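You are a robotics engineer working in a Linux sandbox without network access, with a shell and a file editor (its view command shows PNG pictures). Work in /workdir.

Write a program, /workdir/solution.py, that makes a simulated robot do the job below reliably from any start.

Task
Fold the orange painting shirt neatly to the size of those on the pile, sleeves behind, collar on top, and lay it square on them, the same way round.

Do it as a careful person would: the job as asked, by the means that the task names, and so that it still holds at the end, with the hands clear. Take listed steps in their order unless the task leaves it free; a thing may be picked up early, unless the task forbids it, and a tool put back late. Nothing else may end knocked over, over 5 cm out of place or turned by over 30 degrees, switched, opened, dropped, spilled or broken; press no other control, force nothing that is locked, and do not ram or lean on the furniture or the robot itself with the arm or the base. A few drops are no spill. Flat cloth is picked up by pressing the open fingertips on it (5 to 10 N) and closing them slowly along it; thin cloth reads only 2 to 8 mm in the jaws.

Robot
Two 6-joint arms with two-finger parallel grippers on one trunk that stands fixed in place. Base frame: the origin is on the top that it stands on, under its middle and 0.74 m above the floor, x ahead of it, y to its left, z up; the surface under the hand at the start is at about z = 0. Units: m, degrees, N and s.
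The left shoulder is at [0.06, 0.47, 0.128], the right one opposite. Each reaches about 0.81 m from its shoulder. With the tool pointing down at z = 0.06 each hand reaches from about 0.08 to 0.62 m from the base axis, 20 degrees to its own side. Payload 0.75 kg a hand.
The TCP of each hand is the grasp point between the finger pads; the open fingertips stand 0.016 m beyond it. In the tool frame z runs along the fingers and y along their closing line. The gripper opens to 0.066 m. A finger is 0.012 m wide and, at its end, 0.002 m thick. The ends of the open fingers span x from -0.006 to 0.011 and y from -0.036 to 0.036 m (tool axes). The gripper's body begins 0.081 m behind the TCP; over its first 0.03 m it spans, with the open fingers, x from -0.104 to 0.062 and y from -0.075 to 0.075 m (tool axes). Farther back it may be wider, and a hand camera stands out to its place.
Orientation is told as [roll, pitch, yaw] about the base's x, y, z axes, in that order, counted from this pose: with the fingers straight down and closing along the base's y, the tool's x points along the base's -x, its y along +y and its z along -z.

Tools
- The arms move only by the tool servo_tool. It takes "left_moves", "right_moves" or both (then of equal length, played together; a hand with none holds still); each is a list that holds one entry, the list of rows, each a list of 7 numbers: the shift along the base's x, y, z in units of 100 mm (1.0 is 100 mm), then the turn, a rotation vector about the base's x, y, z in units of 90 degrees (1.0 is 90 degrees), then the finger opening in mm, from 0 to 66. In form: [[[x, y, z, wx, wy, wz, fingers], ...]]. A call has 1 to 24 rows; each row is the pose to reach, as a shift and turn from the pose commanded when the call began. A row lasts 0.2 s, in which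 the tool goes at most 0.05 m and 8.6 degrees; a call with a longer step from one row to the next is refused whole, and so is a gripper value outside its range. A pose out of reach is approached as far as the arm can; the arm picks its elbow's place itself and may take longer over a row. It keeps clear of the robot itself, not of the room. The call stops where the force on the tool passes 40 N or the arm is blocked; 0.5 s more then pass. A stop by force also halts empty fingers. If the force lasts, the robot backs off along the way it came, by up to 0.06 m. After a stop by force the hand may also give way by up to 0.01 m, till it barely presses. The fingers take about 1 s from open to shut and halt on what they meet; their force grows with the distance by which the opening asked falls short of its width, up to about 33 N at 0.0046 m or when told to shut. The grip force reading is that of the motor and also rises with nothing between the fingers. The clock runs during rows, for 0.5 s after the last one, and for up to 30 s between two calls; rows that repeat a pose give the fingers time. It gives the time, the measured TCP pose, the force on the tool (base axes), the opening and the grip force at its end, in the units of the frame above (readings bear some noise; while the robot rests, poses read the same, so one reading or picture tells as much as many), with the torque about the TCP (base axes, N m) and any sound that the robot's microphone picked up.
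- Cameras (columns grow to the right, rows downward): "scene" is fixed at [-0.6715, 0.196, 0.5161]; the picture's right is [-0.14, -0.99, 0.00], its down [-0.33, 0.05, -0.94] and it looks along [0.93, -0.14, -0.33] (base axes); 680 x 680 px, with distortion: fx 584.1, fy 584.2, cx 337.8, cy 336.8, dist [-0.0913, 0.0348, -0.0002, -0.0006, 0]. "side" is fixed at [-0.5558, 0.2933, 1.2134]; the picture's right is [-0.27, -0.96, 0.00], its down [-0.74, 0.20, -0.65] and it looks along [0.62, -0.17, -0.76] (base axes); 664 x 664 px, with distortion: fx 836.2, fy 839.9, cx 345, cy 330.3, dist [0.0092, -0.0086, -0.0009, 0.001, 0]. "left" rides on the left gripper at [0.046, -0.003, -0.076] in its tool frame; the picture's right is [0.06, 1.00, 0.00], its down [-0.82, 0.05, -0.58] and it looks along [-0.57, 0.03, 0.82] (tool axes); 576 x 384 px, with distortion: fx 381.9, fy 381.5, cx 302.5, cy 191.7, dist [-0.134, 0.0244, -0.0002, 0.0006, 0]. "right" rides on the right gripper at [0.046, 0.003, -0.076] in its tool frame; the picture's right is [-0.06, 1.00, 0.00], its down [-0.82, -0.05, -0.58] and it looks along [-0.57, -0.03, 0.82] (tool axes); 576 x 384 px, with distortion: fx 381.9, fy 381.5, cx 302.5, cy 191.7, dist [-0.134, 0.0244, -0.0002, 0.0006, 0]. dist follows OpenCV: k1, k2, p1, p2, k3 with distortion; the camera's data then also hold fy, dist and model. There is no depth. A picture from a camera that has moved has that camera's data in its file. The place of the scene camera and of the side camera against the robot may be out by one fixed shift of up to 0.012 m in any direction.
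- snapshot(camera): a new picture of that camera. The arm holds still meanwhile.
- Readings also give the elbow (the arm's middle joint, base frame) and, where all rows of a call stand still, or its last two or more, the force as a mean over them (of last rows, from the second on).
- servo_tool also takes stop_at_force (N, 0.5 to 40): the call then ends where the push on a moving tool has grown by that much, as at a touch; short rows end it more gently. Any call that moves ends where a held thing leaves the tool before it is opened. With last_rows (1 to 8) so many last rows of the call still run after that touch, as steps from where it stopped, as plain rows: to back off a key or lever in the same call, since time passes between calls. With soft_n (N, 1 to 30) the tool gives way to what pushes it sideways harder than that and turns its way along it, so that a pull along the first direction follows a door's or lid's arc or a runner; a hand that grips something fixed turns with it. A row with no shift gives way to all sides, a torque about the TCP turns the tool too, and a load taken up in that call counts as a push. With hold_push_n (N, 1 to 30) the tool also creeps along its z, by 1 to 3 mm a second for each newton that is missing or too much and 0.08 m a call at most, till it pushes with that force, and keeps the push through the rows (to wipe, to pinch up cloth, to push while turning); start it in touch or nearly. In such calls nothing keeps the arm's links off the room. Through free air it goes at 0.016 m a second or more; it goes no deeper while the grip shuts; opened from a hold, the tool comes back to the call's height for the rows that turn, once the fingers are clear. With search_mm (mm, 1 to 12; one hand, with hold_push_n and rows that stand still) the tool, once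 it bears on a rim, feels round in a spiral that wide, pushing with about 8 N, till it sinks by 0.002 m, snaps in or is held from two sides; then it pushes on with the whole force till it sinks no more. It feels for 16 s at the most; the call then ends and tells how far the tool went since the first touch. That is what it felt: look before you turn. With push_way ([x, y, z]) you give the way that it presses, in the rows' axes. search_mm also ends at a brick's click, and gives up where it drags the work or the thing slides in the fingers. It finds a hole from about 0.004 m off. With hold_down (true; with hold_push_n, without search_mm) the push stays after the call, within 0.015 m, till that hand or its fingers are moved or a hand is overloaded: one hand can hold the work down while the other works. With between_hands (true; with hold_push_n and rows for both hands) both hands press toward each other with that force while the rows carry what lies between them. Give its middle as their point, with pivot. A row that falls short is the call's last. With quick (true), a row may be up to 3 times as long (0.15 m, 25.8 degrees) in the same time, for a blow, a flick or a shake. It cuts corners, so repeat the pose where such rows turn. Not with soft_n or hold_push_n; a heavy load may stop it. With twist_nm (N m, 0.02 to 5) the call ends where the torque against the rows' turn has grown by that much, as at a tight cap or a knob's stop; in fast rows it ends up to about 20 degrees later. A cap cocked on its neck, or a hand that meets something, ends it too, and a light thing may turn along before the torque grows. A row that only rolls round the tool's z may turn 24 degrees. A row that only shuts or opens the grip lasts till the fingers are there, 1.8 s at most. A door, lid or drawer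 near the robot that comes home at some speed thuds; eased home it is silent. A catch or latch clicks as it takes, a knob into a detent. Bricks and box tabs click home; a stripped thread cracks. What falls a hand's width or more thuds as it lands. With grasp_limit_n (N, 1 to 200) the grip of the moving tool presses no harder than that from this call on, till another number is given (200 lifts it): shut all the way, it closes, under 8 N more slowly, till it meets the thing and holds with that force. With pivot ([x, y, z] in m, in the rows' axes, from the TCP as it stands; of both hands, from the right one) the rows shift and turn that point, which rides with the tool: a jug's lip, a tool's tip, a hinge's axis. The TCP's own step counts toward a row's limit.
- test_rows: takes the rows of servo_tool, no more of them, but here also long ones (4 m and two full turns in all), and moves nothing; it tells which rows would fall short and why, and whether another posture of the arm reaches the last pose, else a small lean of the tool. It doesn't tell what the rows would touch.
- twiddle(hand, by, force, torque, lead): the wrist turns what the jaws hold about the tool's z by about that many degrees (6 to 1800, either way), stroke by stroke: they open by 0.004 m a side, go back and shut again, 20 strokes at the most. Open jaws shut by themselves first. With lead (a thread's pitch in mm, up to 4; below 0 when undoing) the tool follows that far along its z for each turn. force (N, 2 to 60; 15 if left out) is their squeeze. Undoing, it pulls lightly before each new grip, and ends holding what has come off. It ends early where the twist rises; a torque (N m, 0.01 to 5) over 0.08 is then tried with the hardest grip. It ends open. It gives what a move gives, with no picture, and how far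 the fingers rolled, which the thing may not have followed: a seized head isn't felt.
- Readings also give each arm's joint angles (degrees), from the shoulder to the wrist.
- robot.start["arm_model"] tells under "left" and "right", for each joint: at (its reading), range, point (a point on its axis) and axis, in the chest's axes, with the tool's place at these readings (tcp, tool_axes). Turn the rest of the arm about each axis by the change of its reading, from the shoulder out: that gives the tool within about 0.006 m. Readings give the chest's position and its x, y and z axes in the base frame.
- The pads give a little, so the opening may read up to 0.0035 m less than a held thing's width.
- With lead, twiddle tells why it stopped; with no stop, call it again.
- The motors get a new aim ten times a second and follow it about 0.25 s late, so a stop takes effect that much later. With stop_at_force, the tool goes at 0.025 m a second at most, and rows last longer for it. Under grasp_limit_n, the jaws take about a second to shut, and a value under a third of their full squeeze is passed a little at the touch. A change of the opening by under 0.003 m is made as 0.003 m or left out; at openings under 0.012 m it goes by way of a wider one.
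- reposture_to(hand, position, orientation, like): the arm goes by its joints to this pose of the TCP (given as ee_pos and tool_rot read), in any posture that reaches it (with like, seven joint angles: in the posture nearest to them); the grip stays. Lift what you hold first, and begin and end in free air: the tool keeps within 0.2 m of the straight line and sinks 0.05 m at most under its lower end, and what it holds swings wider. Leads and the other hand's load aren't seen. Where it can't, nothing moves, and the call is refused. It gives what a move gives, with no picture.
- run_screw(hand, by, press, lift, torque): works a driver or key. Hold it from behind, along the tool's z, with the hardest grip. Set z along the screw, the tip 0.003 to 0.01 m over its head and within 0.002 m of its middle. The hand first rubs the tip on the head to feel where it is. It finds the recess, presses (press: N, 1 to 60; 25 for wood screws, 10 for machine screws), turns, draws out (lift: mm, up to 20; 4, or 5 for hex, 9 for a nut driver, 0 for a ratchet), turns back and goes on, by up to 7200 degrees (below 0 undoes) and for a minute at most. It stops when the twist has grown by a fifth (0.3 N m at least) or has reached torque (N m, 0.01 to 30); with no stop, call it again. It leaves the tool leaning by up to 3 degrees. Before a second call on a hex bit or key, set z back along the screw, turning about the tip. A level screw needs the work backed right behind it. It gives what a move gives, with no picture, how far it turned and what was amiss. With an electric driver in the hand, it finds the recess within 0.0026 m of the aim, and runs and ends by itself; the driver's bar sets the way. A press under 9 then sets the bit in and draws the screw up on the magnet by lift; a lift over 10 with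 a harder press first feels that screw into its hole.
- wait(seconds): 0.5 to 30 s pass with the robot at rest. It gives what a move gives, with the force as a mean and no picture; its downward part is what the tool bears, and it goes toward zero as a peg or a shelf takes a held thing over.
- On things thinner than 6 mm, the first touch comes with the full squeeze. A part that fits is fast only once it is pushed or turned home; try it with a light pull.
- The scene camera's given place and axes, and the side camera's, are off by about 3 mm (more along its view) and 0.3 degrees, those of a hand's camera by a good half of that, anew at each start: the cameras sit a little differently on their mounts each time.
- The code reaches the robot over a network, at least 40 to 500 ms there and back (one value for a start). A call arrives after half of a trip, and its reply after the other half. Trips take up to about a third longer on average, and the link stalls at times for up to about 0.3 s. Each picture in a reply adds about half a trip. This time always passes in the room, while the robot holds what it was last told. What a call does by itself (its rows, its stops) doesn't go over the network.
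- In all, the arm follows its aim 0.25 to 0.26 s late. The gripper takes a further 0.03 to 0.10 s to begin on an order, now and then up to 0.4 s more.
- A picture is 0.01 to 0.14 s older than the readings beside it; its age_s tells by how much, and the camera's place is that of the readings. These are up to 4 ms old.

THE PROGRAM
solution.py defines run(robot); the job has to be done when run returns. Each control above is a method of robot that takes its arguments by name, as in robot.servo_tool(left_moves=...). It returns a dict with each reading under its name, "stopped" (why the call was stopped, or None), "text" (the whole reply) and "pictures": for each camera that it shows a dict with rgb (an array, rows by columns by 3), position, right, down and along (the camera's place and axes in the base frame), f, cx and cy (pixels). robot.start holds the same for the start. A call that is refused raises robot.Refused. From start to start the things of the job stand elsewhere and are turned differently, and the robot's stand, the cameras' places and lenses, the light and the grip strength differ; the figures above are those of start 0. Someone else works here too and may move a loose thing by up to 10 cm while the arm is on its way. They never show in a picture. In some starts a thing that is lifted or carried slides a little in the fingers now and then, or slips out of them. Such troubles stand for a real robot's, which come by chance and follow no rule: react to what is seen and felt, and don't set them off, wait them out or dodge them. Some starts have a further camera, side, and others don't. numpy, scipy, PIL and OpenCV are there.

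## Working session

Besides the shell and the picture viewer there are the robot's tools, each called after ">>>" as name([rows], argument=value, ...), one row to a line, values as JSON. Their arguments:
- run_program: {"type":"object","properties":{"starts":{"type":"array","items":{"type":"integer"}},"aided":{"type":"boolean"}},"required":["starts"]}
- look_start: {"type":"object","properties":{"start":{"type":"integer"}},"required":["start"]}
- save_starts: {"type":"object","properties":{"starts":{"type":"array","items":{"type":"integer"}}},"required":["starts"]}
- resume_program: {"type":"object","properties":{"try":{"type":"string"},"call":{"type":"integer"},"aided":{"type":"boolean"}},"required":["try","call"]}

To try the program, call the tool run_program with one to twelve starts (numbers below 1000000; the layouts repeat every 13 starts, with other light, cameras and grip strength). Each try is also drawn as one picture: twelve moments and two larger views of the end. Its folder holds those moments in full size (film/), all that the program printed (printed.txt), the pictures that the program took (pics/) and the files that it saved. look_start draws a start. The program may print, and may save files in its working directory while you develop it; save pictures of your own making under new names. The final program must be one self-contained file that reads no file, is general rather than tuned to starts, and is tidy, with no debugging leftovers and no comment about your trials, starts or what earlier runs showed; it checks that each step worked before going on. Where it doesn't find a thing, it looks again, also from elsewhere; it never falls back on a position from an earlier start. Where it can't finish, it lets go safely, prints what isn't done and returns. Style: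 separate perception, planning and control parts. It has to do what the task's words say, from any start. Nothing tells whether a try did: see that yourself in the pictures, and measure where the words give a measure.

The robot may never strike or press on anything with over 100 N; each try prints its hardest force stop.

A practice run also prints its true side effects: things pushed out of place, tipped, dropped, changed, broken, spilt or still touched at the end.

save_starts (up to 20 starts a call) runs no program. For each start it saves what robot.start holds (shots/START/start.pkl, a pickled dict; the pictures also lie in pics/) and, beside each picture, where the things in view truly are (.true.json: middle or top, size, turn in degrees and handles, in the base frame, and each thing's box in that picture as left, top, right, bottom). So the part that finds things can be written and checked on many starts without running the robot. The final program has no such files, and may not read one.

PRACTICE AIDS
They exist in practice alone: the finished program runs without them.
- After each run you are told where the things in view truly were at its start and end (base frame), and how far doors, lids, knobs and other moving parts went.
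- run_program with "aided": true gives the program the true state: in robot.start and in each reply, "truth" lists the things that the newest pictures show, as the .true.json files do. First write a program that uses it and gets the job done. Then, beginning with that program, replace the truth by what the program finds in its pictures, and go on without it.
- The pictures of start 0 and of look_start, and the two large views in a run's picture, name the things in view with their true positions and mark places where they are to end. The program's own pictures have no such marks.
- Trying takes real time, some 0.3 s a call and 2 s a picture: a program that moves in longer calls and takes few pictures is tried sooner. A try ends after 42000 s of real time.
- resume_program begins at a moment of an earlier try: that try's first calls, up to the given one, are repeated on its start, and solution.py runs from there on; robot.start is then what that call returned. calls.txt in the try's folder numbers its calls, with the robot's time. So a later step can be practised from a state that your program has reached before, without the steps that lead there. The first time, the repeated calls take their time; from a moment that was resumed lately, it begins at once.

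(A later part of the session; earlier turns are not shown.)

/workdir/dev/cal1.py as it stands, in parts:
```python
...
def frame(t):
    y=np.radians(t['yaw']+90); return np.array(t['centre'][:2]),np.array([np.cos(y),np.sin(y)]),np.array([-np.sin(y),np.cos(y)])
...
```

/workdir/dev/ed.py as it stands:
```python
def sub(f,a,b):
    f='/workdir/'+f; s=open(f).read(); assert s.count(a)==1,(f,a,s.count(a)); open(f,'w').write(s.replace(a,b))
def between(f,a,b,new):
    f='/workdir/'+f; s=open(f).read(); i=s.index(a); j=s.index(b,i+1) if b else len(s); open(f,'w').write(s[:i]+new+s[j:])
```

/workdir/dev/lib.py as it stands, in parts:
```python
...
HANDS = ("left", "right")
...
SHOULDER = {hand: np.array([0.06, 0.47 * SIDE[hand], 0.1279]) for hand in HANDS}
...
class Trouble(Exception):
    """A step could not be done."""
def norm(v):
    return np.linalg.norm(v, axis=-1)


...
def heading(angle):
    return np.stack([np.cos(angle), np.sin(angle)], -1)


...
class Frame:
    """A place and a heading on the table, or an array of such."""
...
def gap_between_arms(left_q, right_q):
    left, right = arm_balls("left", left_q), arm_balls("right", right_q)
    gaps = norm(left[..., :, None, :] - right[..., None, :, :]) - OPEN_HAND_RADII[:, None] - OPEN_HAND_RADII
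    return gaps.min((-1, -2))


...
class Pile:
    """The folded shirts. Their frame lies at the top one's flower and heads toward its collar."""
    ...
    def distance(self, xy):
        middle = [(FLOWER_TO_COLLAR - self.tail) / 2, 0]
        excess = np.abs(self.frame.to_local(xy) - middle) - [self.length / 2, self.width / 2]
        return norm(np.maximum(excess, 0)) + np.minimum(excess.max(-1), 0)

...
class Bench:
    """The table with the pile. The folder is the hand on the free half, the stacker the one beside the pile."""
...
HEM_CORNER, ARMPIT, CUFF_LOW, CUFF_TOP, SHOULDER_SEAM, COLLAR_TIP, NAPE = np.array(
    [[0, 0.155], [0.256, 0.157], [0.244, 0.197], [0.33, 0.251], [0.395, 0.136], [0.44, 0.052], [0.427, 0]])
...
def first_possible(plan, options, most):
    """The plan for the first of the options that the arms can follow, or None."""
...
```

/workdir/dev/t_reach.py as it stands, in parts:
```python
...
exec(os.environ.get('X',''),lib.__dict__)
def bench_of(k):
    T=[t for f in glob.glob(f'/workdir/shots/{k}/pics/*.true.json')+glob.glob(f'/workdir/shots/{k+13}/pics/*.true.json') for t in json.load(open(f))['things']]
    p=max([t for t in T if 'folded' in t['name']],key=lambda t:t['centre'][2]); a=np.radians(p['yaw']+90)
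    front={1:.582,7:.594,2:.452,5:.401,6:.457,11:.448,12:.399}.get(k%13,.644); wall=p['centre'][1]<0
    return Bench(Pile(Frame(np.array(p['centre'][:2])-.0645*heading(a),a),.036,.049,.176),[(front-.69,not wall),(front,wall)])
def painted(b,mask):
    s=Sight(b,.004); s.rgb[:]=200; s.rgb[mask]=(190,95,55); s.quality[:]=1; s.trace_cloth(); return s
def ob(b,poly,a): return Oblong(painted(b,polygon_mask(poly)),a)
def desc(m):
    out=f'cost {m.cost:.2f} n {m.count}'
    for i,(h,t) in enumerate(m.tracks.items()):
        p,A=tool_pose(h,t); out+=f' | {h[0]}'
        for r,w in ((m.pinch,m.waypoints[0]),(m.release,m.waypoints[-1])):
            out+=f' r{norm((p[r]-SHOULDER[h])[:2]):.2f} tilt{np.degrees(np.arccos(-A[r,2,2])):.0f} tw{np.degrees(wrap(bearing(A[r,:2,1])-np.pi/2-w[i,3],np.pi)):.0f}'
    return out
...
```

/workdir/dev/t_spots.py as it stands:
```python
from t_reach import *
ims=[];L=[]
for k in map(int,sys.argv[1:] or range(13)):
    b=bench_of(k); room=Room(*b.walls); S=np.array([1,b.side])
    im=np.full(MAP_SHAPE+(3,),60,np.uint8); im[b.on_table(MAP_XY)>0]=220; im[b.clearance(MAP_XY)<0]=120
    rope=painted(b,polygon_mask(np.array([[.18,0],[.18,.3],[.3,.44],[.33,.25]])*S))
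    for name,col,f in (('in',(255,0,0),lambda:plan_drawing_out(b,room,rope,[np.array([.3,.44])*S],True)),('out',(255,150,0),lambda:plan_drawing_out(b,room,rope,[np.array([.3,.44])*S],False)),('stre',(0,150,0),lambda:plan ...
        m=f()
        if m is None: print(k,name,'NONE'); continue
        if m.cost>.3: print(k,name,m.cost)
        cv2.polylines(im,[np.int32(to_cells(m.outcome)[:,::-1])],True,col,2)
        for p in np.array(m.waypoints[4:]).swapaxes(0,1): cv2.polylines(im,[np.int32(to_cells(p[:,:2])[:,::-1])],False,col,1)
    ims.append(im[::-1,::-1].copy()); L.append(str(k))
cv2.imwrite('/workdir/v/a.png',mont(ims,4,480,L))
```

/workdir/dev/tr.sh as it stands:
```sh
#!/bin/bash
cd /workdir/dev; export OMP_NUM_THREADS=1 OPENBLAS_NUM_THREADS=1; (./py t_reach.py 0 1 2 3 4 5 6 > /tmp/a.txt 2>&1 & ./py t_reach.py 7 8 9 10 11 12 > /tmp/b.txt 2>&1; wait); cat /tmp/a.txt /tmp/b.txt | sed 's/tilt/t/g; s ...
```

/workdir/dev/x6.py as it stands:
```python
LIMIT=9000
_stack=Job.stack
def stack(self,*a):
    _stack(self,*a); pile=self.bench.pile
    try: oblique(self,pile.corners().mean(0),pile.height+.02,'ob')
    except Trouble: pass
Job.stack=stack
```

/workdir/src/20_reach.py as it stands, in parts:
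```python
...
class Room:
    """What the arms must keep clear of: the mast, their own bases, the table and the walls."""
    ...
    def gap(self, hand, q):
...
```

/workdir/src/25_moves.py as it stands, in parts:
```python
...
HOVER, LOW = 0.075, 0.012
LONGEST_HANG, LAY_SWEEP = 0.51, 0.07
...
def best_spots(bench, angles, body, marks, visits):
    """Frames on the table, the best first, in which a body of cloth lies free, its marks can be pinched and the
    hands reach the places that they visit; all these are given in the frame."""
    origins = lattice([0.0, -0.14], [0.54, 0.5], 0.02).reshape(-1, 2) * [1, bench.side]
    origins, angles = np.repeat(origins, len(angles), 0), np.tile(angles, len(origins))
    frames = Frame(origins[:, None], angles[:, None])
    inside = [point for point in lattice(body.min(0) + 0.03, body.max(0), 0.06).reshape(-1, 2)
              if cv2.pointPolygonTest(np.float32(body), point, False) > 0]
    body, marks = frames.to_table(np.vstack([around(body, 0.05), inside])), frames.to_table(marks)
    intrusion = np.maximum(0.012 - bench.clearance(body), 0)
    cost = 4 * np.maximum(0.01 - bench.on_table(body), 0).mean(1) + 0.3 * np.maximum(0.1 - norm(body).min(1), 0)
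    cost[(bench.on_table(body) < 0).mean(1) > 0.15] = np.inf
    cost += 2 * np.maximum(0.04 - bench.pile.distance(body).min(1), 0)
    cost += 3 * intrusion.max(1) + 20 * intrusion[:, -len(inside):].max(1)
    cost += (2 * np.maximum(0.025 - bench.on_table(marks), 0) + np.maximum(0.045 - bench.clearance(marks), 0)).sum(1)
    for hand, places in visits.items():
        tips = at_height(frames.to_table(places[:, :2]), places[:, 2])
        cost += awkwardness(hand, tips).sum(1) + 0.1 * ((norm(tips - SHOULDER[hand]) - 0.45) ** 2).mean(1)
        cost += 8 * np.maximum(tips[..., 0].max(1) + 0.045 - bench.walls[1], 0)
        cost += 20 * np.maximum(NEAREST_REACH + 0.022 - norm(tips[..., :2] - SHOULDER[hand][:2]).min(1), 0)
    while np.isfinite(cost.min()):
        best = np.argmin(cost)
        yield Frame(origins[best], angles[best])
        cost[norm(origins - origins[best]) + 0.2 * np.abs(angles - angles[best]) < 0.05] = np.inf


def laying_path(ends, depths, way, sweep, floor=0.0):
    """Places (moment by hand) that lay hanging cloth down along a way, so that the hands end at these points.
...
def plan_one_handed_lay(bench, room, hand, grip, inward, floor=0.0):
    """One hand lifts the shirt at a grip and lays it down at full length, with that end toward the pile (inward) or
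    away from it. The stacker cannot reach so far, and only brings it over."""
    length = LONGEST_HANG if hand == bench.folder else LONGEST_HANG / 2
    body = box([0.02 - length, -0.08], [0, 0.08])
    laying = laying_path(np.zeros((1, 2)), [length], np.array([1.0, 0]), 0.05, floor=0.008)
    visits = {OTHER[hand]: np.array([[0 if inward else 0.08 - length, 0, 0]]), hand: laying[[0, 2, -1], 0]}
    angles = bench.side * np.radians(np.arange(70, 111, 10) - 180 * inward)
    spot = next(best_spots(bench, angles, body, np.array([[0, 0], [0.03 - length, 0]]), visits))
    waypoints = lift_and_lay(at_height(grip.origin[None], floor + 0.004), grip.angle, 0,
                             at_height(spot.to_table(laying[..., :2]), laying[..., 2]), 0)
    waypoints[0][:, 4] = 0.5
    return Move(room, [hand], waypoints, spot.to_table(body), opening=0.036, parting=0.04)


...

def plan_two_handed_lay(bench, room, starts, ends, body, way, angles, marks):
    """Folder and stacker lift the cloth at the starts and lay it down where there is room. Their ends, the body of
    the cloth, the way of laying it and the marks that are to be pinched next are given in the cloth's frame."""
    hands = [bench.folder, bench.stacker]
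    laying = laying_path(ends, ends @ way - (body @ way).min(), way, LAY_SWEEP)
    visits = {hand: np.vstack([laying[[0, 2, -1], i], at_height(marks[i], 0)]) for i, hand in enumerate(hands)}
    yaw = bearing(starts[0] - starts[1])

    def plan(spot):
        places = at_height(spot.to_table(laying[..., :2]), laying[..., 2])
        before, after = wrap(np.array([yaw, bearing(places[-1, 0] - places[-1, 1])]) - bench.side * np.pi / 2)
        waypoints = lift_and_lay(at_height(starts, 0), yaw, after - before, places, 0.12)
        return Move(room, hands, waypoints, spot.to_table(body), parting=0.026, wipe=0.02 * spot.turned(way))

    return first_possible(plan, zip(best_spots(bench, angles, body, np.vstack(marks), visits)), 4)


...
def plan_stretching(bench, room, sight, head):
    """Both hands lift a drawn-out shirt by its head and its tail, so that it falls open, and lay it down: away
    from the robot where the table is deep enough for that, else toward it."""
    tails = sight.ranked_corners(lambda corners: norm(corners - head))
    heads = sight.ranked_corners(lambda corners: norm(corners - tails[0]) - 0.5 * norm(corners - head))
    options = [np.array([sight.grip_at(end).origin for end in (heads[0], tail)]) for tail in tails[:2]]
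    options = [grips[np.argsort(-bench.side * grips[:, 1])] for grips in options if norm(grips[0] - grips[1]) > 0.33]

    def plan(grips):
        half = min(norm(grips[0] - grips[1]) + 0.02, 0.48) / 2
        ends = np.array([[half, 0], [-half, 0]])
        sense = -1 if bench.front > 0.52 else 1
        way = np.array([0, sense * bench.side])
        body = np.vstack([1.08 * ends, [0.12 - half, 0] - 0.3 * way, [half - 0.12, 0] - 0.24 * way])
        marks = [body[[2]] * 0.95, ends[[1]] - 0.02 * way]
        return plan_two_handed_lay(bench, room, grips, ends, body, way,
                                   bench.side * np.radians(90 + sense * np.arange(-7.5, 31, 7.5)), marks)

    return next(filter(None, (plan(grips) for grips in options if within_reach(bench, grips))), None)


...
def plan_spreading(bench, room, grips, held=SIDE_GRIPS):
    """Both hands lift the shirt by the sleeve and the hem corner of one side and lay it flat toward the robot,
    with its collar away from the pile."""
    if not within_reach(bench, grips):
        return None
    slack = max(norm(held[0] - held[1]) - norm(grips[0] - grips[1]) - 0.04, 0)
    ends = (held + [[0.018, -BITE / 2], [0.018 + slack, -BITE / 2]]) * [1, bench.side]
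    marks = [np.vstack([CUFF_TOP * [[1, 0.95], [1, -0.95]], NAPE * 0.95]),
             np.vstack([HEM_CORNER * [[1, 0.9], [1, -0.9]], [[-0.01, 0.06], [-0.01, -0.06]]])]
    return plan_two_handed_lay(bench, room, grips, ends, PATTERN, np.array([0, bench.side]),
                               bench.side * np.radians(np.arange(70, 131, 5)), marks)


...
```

View /workdir/v/a.png

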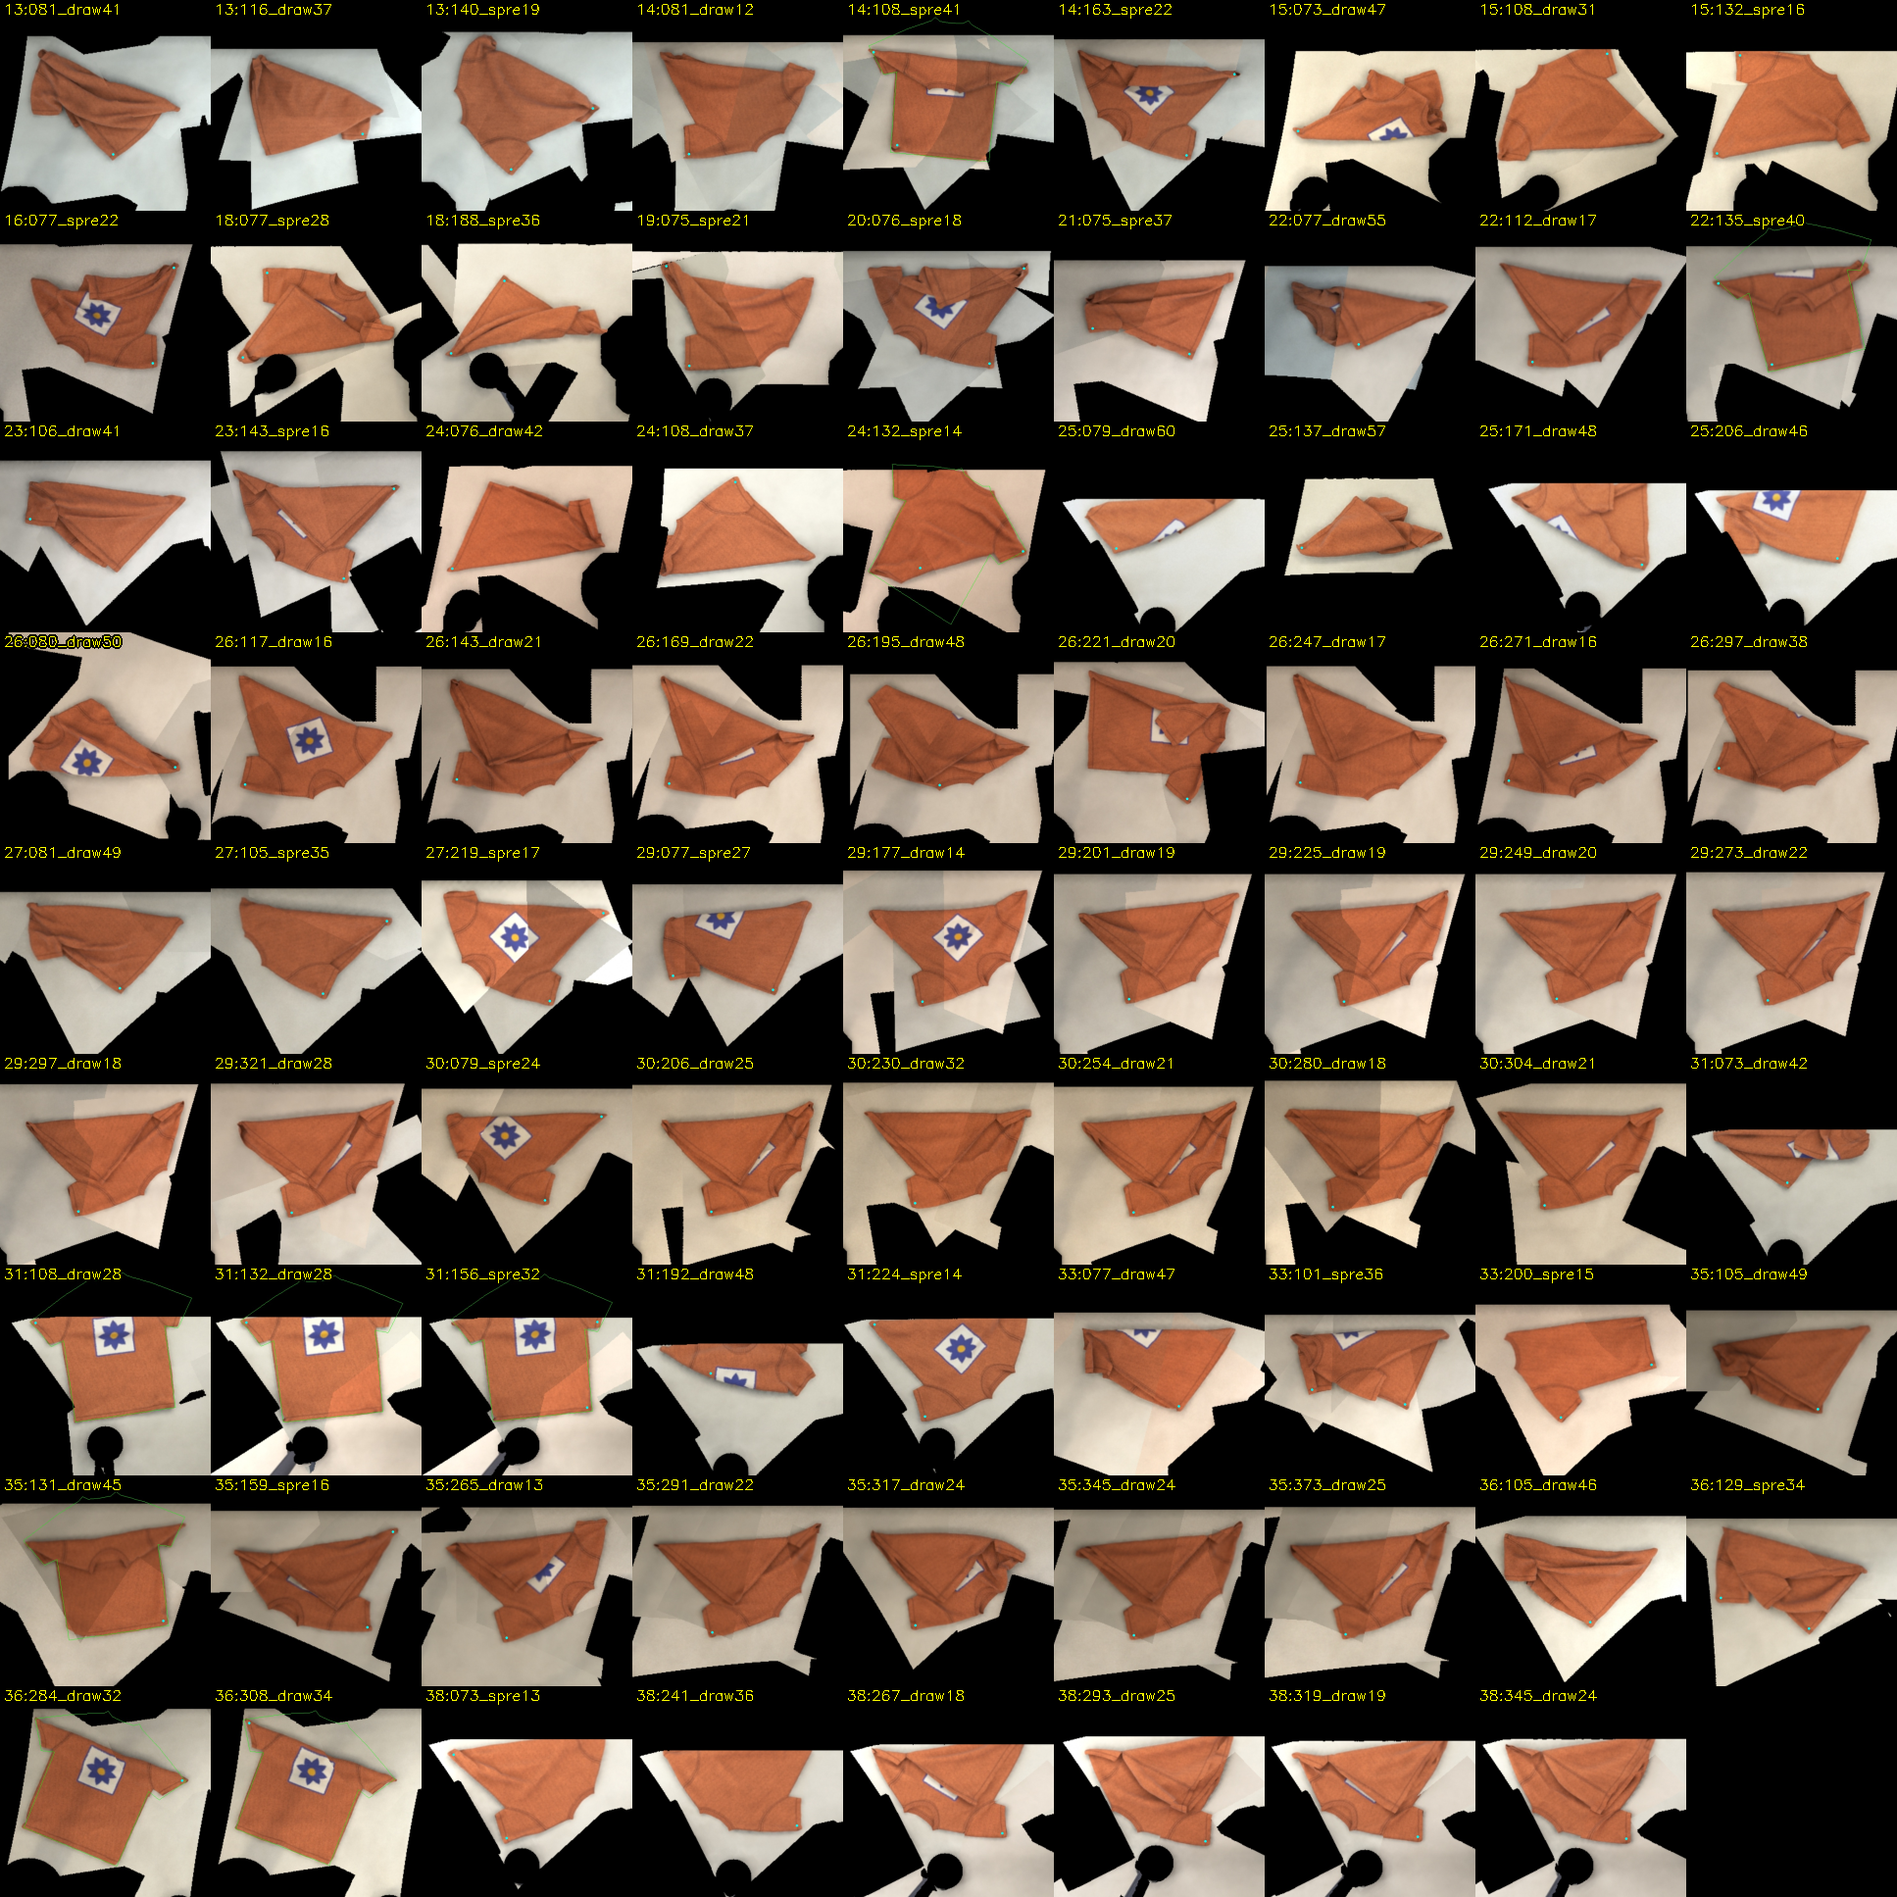

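```bash
cd /workdir/dev; cat > p_.py <<'E'
from ed import *
F='src/25_moves.py'
sub(F,'NEAREST_REACH + 0.022 - norm','NEAREST_REACH + 0.012 - norm')
sub(F,'''def plan_two_handed_lay(bench, room, starts, ends, body, way, angles, marks):
    """Folder and stacker lift the cloth at the starts and lay it down where there is room. Their ends, the body of
    the cloth, the way of laying it and the marks that are to be pinched next are given in the cloth's frame."""
    hands = [bench.folder, bench.stacker]
    laying = laying_path(ends, ends @ way - (body @ way).min(), way, LAY_SWEEP)
''','''def plan_two_handed_lay(bench, room, starts, ends, body, way, angles, marks, gather=0.0):
    """Folder and stacker lift the cloth at the starts and lay it down where there is room.

    Their ends, the body of the cloth, the way of laying it and the marks that are to be pinched next are given in the
    cloth's frame. As it sinks, the folder draws nearer to the stacker by the gather.
    """
    hands = [bench.folder, bench.stacker]
    laying = laying_path(ends, ends @ way - (body @ way).min(), way, LAY_SWEEP)
    laying[:, 0, 0] += gather * np.clip((laying[:, 0, 2] - LOW) / 0.2, 0, 1)
''')
sub(F,'''zip(best_spots(bench, angles, body, np.vstack(marks), visits)), 4)''','''zip(best_spots(bench, angles, body, np.vstack(marks), visits)), 6)''')
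between(F,'''    def plan(grips):
        half''','''    return next(filter''','''    sense, gather = (-1, 0.0) if bench.front > 0.52 else (1, 0.52 - bench.front)
    way = np.array([0, sense * bench.side])

    def plan(grips):
        span = min(norm(grips[0] - grips[1]) + 0.02, 0.48)
        ends = np.array([[min(span, 0.48 - gather), 0], [0, 0]])
        body = np.vstack([ends + [[0.02, 0], [-0.02, 0]], [0.14, 0] - 0.32 * way, [span - 0.14, 0] - 0.24 * way])
        return plan_two_handed_lay(bench, room, grips, ends, body, way,
                                   bench.side * np.radians(90 + sense * np.arange(-7.5, 31, 7.5)),
                                   [body[[2]], ends[[1]] - 0.02 * way], span - ends[0, 0])

''')
sub(F,'''if norm(grips[0] - grips[1]) > 0.33]

    sense''','''if norm(grips[0] - grips[1]) > 0.33]
    sense''')
sub(F,'''    marks = [np.vstack([CUFF_TOP * [[1, 0.95], [1, -0.95]], NAPE * 0.95]),
             np.vstack([HEM_CORNER * [[1, 0.9], [1, -0.9]], [[-0.01, 0.06], [-0.01, -0.06]]])]
''','''    marks = [CUFF_TOP * [[1, 0.95], [1, -0.95]], HEM_CORNER * [[1, 0.9], [1, 0.4], [1, -0.4], [1, -0.9]]]
''')
sub(F,'''    spot = next(best_spots(bench, angles, body, np.array([[0, 0], [0.03 - length, 0]]), visits))
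''','''    spot = next(best_spots(bench, angles, body, np.array([[0, 0], [0.03 - length, 0]]), visits), None)
    if spot is None:
        raise Trouble("there is no room for the shirt")
''')
sub('dev/t_spots.py','[[.18,0],[.18,.3],[.3,.44],[.33,.25]]','[[.18,-.06],[.18,.3],[.3,.44],[.33,.25]]')
E
./py p_.py; ./build.sh dev/x6.py; V=1 ./py t_spots.py 2 5 6 11 12 1 7 0 2>&1 | tail -20
```

```text
built
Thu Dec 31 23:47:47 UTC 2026
0 stre NONE
```

View /workdir/v/a.png

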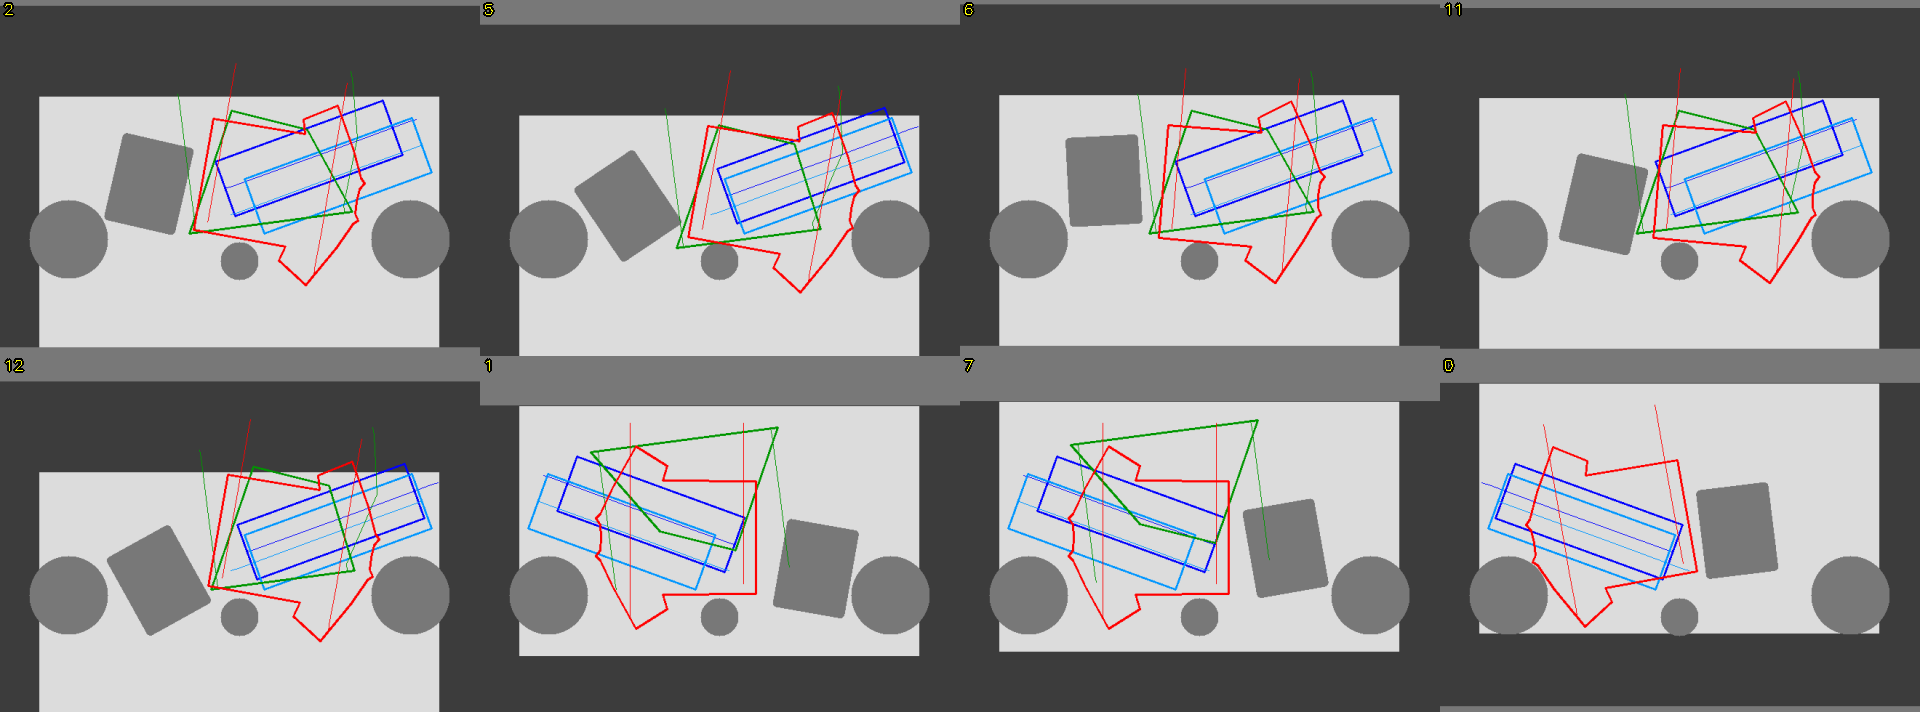

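```bash
cd /workdir/dev; cat > p_.py <<'E'
from ed import *
F='src/25_moves.py'
sub(F,'cost += 2 * np.maximum(0.04 - bench.pile.distance(body).min(1), 0)','cost += 4 * np.maximum(0.045 - bench.pile.distance(body).min(1), 0)')
sub('dev/t_reach.py','''def bench_of(k):
''','''def bench_of(k):
    if k>=100:
        r=np.random.default_rng(k); wall=k%2
        while True:
            front=r.uniform(.56,.65) if wall else r.uniform(.39,.47)
            c=np.array([front-r.uniform(.34,.46),-r.uniform(.15,.31)] if wall else [front-r.uniform(.22,.31),r.uniform(.17,.3)]); a=np.radians(r.uniform(-33,33)+180*(1-wall))
            b=Bench(Pile(Frame(c-.0645*heading(a),a),.036,.049,.176),[(front-.69,not wall),(front,bool(wall))])
            if b.pile.distance(np.zeros(2))>.075 and b.pile.distance(SHOULDER[b.stacker][:2])>.115: print(f' {k} lay',round(front,2),c.round(2),round(np.degrees(a)),end=' '); return b
''')
E
./py p_.py; ./build.sh dev/x6.py; ./tr.sh
```

```text
built
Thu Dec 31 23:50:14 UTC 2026
  
0 lay [ .28 -0.02] 100.0  tow .24 .12 | r .55 t15 .40 t15 | l .51 t15 .74 t55 tw-13  fold h .18 gap .008 .13 | r .63 t31 .46 t20 | l .40 t15 .57 t14  refold .10 | l .57 t14 .56 t14 | r .46 t20 .45 t20  carry .73 | l .51 t19 .59 t12 | r .51 t12 .32 t12  clear .03  back .07 | l .59 t15 .51 t12 | r .32 t11 .51 t11  
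1 lay [ .22 -0.1 ] 90.0  tow .19 .07 | r .44 t20 .30 t20 | l .56 t10 .73 t54 tw-13  fold h .12 gap .037 .27 | r .61 t26 tw7 .36 t15 | l .41 t20 .62 t23  refold .22 | r .42 t20 .40 t25 | l .60 t24 .59 t10  carry 1.87 | l .58 t12 .67 t31 | r .42 t25 tw10 .17 t46 tw40  clear .04  back 2.40 | l .67 t37 tw-10 .58 t9 | r .16 t48 .42 t27 tw10  
2 lay [0.24 .1 ] -100.0  tow .17 .05 | r .58 t15 .73 t54 tw11 | l .46 t15 .35 t15  fold h .12 gap .039 .12 | r .37 t20 .60 t20 | l .60 t21 .39 t15  refold 1.31 | l .39 t39 .39 t20 | r .60 t2 tw7 .60 t26  carry .04 | r .52 t11 .66 t27 | l .52 t11 .20 t12  clear .02  back .55 | r .66 t40 tw-20 .52 t11 | l .20 t12 .52 t15  
3 lay [ .22 -0.12] 90.0  tow .17 .06 | r .43 t15 .30 t15 | l .58 t15 .74 t55 tw-14  fold h .12 gap .033 .28 | r .61 t26 tw7 .34 t15 | l .41 t20 .64 t26  refold .65 | r .40 t20 .38 t20 | l .62 t28 tw-16 .61 t14  carry 1.04 | l .59 t14 .72 t46 | r .40 t25 tw10 .31 t12  clear .01   the left hand cannot follow the path  
4 lay [ .22 -0.08] 90.0  tow .21 .13 | r .46 t20 .30 t20 | l .54 t10 .74 t55 tw-14  fold h .17 gap .039 .31 | r .61 t30 tw10 .43 t30 | l .41 t15 .57 t13  refold .31 | l .57 t13 .57 t18 | r .43 t30 .43 t26  carry 1.12 | l .52 t18 .71 t44 tw-9 | r .49 t21 .26 t12  clear .04  back 2.05 | l .71 t43 .52 t20 tw10 | r .26 t12 .49 t18  
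5 lay [0.22 .06] -95.0  tow .22 .17 | r .53 t7 .73 t55 tw13 | l .48 t25 .32 t20  fold h .12 gap .030 .23 | r .39 t20 .58 t19 | l .61 t22 .40 t10  refold 1.80 | l .40 t36 .40 t24 | r .59 t5 .59 t24  carry .42 | r .50 t17 .65 t26 | l .52 t12 .18 t33 tw4  clear .03  back 2.29 | r .65 t22 .50 t18 | l .18 t39 tw-4 .52 t14  
6 lay [0.22 .1 ] -95.0  tow .18 .05 | r .57 t15 .73 t54 tw12 | l .45 t15 .32 t15  fold h .12 gap .038 .24 | r .38 t20 .61 t21 | l .61 t21 .37 t15  refold .17 | r .59 t20 .60 t16 | l .43 t20 .45 t20  carry .07 | r .53 t12 .67 t31 | l .50 t12 .19 t19  clear .02  back .41 | r .67 t39 tw13 .53 t15 | l .19 t19 .49 t13  
7 lay [ .22 -0.08] 90.0  tow .21 .13 | r .46 t20 .30 t20 | l .54 t10 .74 t55 tw-14  fold h .14 gap .038 .30 | r .61 t26 tw7 .41 t10 | l .41 t20 .58 t19  refold 1.69 | r .46 t51 .44 t55 | l .55 t20 .54 t15  carry .94 | l .54 t15 .64 t23 | r .47 t23 .24 t14 tw-10  clear .02  back 2.21 | l .64 t30 tw-17 .54 t17 tw10 | r .24 t12 tw-7 .46 t28  
8 lay [ .22 -0.12] 90.0  tow .17 .06 | r .43 t15 .30 t15 | l .58 t15 .74 t55 tw-14  fold h .12 gap .037 .27 | r .61 t26 tw7 .36 t15 | l .41 t20 .63 t24  refold .31 | r .41 t20 .39 t25 | l .61 t26 tw-7 .60 t12  carry 1.09 | l .58 t13 .70 t41 | r .41 t15 .28 t21 tw-10  clear .02  back 2.90 | l .71 t54 tw-30 .58 t9 | r .28 t21 tw-10 .42 t12  
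9 lay [ .22 -0.12] 90.0  tow .17 .06 | r .43 t15 .30 t15 | l .58 t15 .74 t55 tw-14  fold h .12 gap .036 .28 | r .61 t26 tw7 .36 t15 | l .41 t20 .63 t23  refold .24 | r .41 t20 .40 t25 | l .60 t24 .59 t11  carry 1.13 | l .58 t12 .74 t57 tw-17 | r .42 t15 .24 t13  clear .03  back 2.31 | l .75 t60 tw-20 .58 t9 | r .24 t12 .42 t12  
10 lay [ .22 -0.08] 90.0  tow .21 .13 | r .46 t20 .30 t20 | l .54 t10 .74 t55 tw-14  fold h .15 gap .036 .32 | r .61 t26 tw7 .41 t10 | l .41 t20 .58 t18  refold 1.70 | r .46 t51 .45 t55 | l .55 t20 .54 t15  carry 1.08 | l .53 t15 .65 t27 | r .46 t31 tw10 .27 t12  clear .01  back 2.14 | l .66 t34 tw10 .53 t17 tw10 | r .27 t12 .46 t30 tw10  
11 lay [0.22 .06] -95.0  tow .22 .17 | r .53 t7 .73 t55 tw13 | l .48 t25 .32 t20  fold h .17 gap .036 .28 | r .39 t20 .56 t25 | l .61 t21 .43 t6  refold .12 | l .43 t30 .43 t30 | r .56 t15 .56 t15  carry .11 | r .47 t29 .61 t16 | l .55 t11 .20 t15  clear .02  back 2.17 | r .61 t22 .46 t27 | l .20 t15 .55 t12  
12 lay [0.22 .04] -95.0  tow .24 .27 | r .51 t2 .73 t54 tw12 | l .50 t30 .32 t20  fold h .12 gap .031 .20 | r .39 t20 .59 t19 | l .61 t22 .40 t14  refold 1.94 | l .39 t38 .40 t20 | r .59 t2 .59 t27 tw-4  carry .18 | r .50 t15 .61 t17 | l .52 t12 .20 t24  clear .03  back 2.13 | r .61 t12 .50 t15 | l .20 t23 .52 t15
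```

```bash
cd /workdir/dev; cat > /tmp/X.py <<'E'
_c=cheapest
def cheapest(plan,options):
    options=list(options)
    import t_reach
    for o in options:
        m=first_possible(plan,[o],1)
        if m and m.name=='refolding':
            print('    OPT',o,t_reach.desc(m),m.waypoints[0][:,:2].round(2).tolist())
            r=Room(-.3,.6); print('     arms',gap_between_arms(m.tracks['left'],m.tracks['right']).round(3))
            for h in HANDS: print('     ',h,r.gap(h,m.tracks[h]).round(3),np.degrees(m.tracks[h][m.pinch]).round())
    return _c(plan,options)
E
X="$(cat /tmp/X.py)" ./py t_reach.py 12 7 2>&1 | grep -A3 OPT | head -40
```

```text
(no output)
```

```bash
cd /workdir/dev; sed -i 's/    import t_reach/    import __main__ as t_reach/' /tmp/X.py; X="$(cat /tmp/X.py)" ./py t_reach.py 12 7 2>&1 | tail -40
```

```text
  12 lay [0.22 0.04] -95.0
  tow 0.24 cost 0.27 n 17 | r r0.51 tilt2 tw-0 r0.73 tilt54 tw12 | l r0.50 tilt30 tw-0 r0.32 tilt20 tw-0
  fold h 0.12 gap 0.031 cost 0.20 n 26 | r r0.39 tilt20 tw-0 r0.59 tilt19 tw-1 | l r0.61 tilt22 tw-3 r0.40 tilt14 tw0
    OPT ('left', 'right') cost 1.94 n 22 | l r0.39 tilt38 tw0 r0.40 tilt20 tw-0 | r r0.59 tilt2 tw0 r0.59 tilt27 tw-4 [[0.17, 0.09], [0.28, 0.08]]
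     arms [0.033 0.035 0.039 0.041 0.051 0.055 0.057 0.059 0.06  0.06  0.061 0.061 0.059 0.058 0.057 0.056 0.053 0.046 0.036 0.035 0.035 0.037]
      left [0.042 0.035 0.028 0.04  0.042 0.044 0.049 0.055 0.057 0.07  0.07  0.086 0.085 0.075 0.074 0.072 0.073 0.078 0.069 0.072 0.108 0.126] [ 93.  20. 115. -48.  56. 120.]
      right [0.138 0.104 0.073 0.072 0.071 0.065 0.06  0.062 0.054 0.055 0.062 0.067 0.069 0.074 0.082 0.072 0.065 0.059 0.048 0.058 0.096 0.132] [67. 62. 26.  2. 92. 72.]
    OPT ('right', 'left') cost 4.19 n 22 | r r0.57 tilt10 tw-0 r0.57 tilt15 tw-0 | l r0.45 tilt48 tw0 r0.47 tilt47 tw-0 [[0.17, 0.09], [0.28, 0.08]]
     arms [0.052 0.052 0.052 0.052 0.052 0.051 0.05  0.046 0.033 0.033 0.039 0.032 0.03  0.03  0.036 0.047 0.05  0.053 0.054 0.055 0.055 0.054]
      left [0.079 0.045 0.011 0.018 0.046 0.077 0.111 0.148 0.162 0.17  0.169 0.165 0.171 0.167 0.16  0.129 0.096 0.061 0.028 0.028 0.066 0.096] [  47.   52.   59.   31.  105. -140.]
      right [0.055 0.046 0.038 0.04  0.029 0.022 0.019 0.018 0.012 0.018 0.037 0.042 0.022 0.015 0.021 0.025 0.032 0.04  0.049 0.06  0.065 0.068] [ 83.  51.  49. -10.  80. -90.]
  refold cost 1.94 n 22 | l r0.39 tilt38 tw0 r0.40 tilt20 tw-0 | r r0.59 tilt2 tw0 r0.59 tilt27 tw-4
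  carry cost 0.18 n 30 | r r0.50 tilt15 tw-0 r0.61 tilt17 tw0 | l r0.52 tilt12 tw0 r0.20 tilt24 tw1
  clear 0.03  back cost 2.13 n 32 | r r0.61 tilt12 tw-0 r0.50 tilt15 tw-3 | l r0.20 tilt23 tw0 r0.52 tilt15 tw0
  7 lay [ 0.22 -0.08] 90.0
  tow 0.21 cost 0.13 n 16 | r r0.46 tilt20 tw0 r0.30 tilt20 tw0 | l r0.54 tilt10 tw-0 r0.74 tilt55 tw-14
  fold h 0.14 gap 0.038 cost 0.30 n 26 | r r0.61 tilt26 tw7 r0.41 tilt10 tw-0 | l r0.41 tilt20 tw0 r0.58 tilt19 tw1
    OPT ('left', 'right') cost 3.44 n 22 | l r0.59 tilt5 tw0 r0.58 tilt26 tw4 | r r0.41 tilt33 tw-0 r0.41 tilt23 tw-0 [[0.28, -0.07], [0.16, -0.07]]
     arms [0.033 0.033 0.032 0.032 0.036 0.049 0.054 0.056 0.057 0.059 0.06  0.059 0.059 0.058 0.057 0.055 0.053 0.047 0.039 0.036 0.035 0.035]
      left [0.14  0.106 0.07  0.069 0.078 0.08  0.084 0.095 0.087 0.082 0.081 0.076 0.072 0.075 0.083 0.073 0.066 0.06  0.049 0.06  0.098 0.134] [67. 61. 29.  5. 92. 67.]
      right [0.023 0.021 0.02  0.033 0.036 0.042 0.05  0.06  0.071 0.082 0.077 0.061 0.065 0.058 0.043 0.033 0.026 0.024 0.026 0.048 0.056 0.064] [ 92.  22. 108. -40.  58. 116.]
    OPT ('right', 'left') cost 1.69 n 22 | r r0.46 tilt51 tw-0 r0.44 tilt55 tw-0 | l r0.55 tilt20 tw-0 r0.54 tilt15 tw-0 [[0.28, -0.07], [0.16, -0.07]]
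     arms [0.055 0.054 0.051 0.052 0.055 0.056 0.056 0.055 0.053 0.043 0.03  0.046 0.044 0.044 0.047 0.047 0.047 0.047 0.048 0.05  0.054 0.054]
      left [0.066 0.056 0.045 0.048 0.045 0.045 0.05  0.06  0.071 0.091 0.117 0.112 0.087 0.066 0.053 0.042 0.036 0.035 0.039 0.06  0.069 0.074] [ 87.  46.  61. -20.  73.  92.]
      right [0.07  0.037 0.005 0.012 0.034 0.055 0.08  0.098 0.114 0.131 0.143 0.134 0.127 0.122 0.115 0.09  0.065 0.04  0.014 0.015 0.047 0.081] [  46.   53.   60.   36.  105. -137.]
  refold cost 1.69 n 22 | r r0.46 tilt51 tw-0 r0.44 tilt55 tw-0 | l r0.55 tilt20 tw-0 r0.54 tilt15 tw-0
  carry cost 0.94 n 29 | l r0.54 tilt15 tw-0 r0.64 tilt23 tw-0 | r r0.47 tilt23 tw-0 r0.24 tilt14 tw-10
  clear 0.02  back cost 2.21 n 32 | l r0.64 tilt30 tw-17 r0.54 tilt17 tw10 | r r0.24 tilt12 tw-7 r0.46 tilt28 tw0
```

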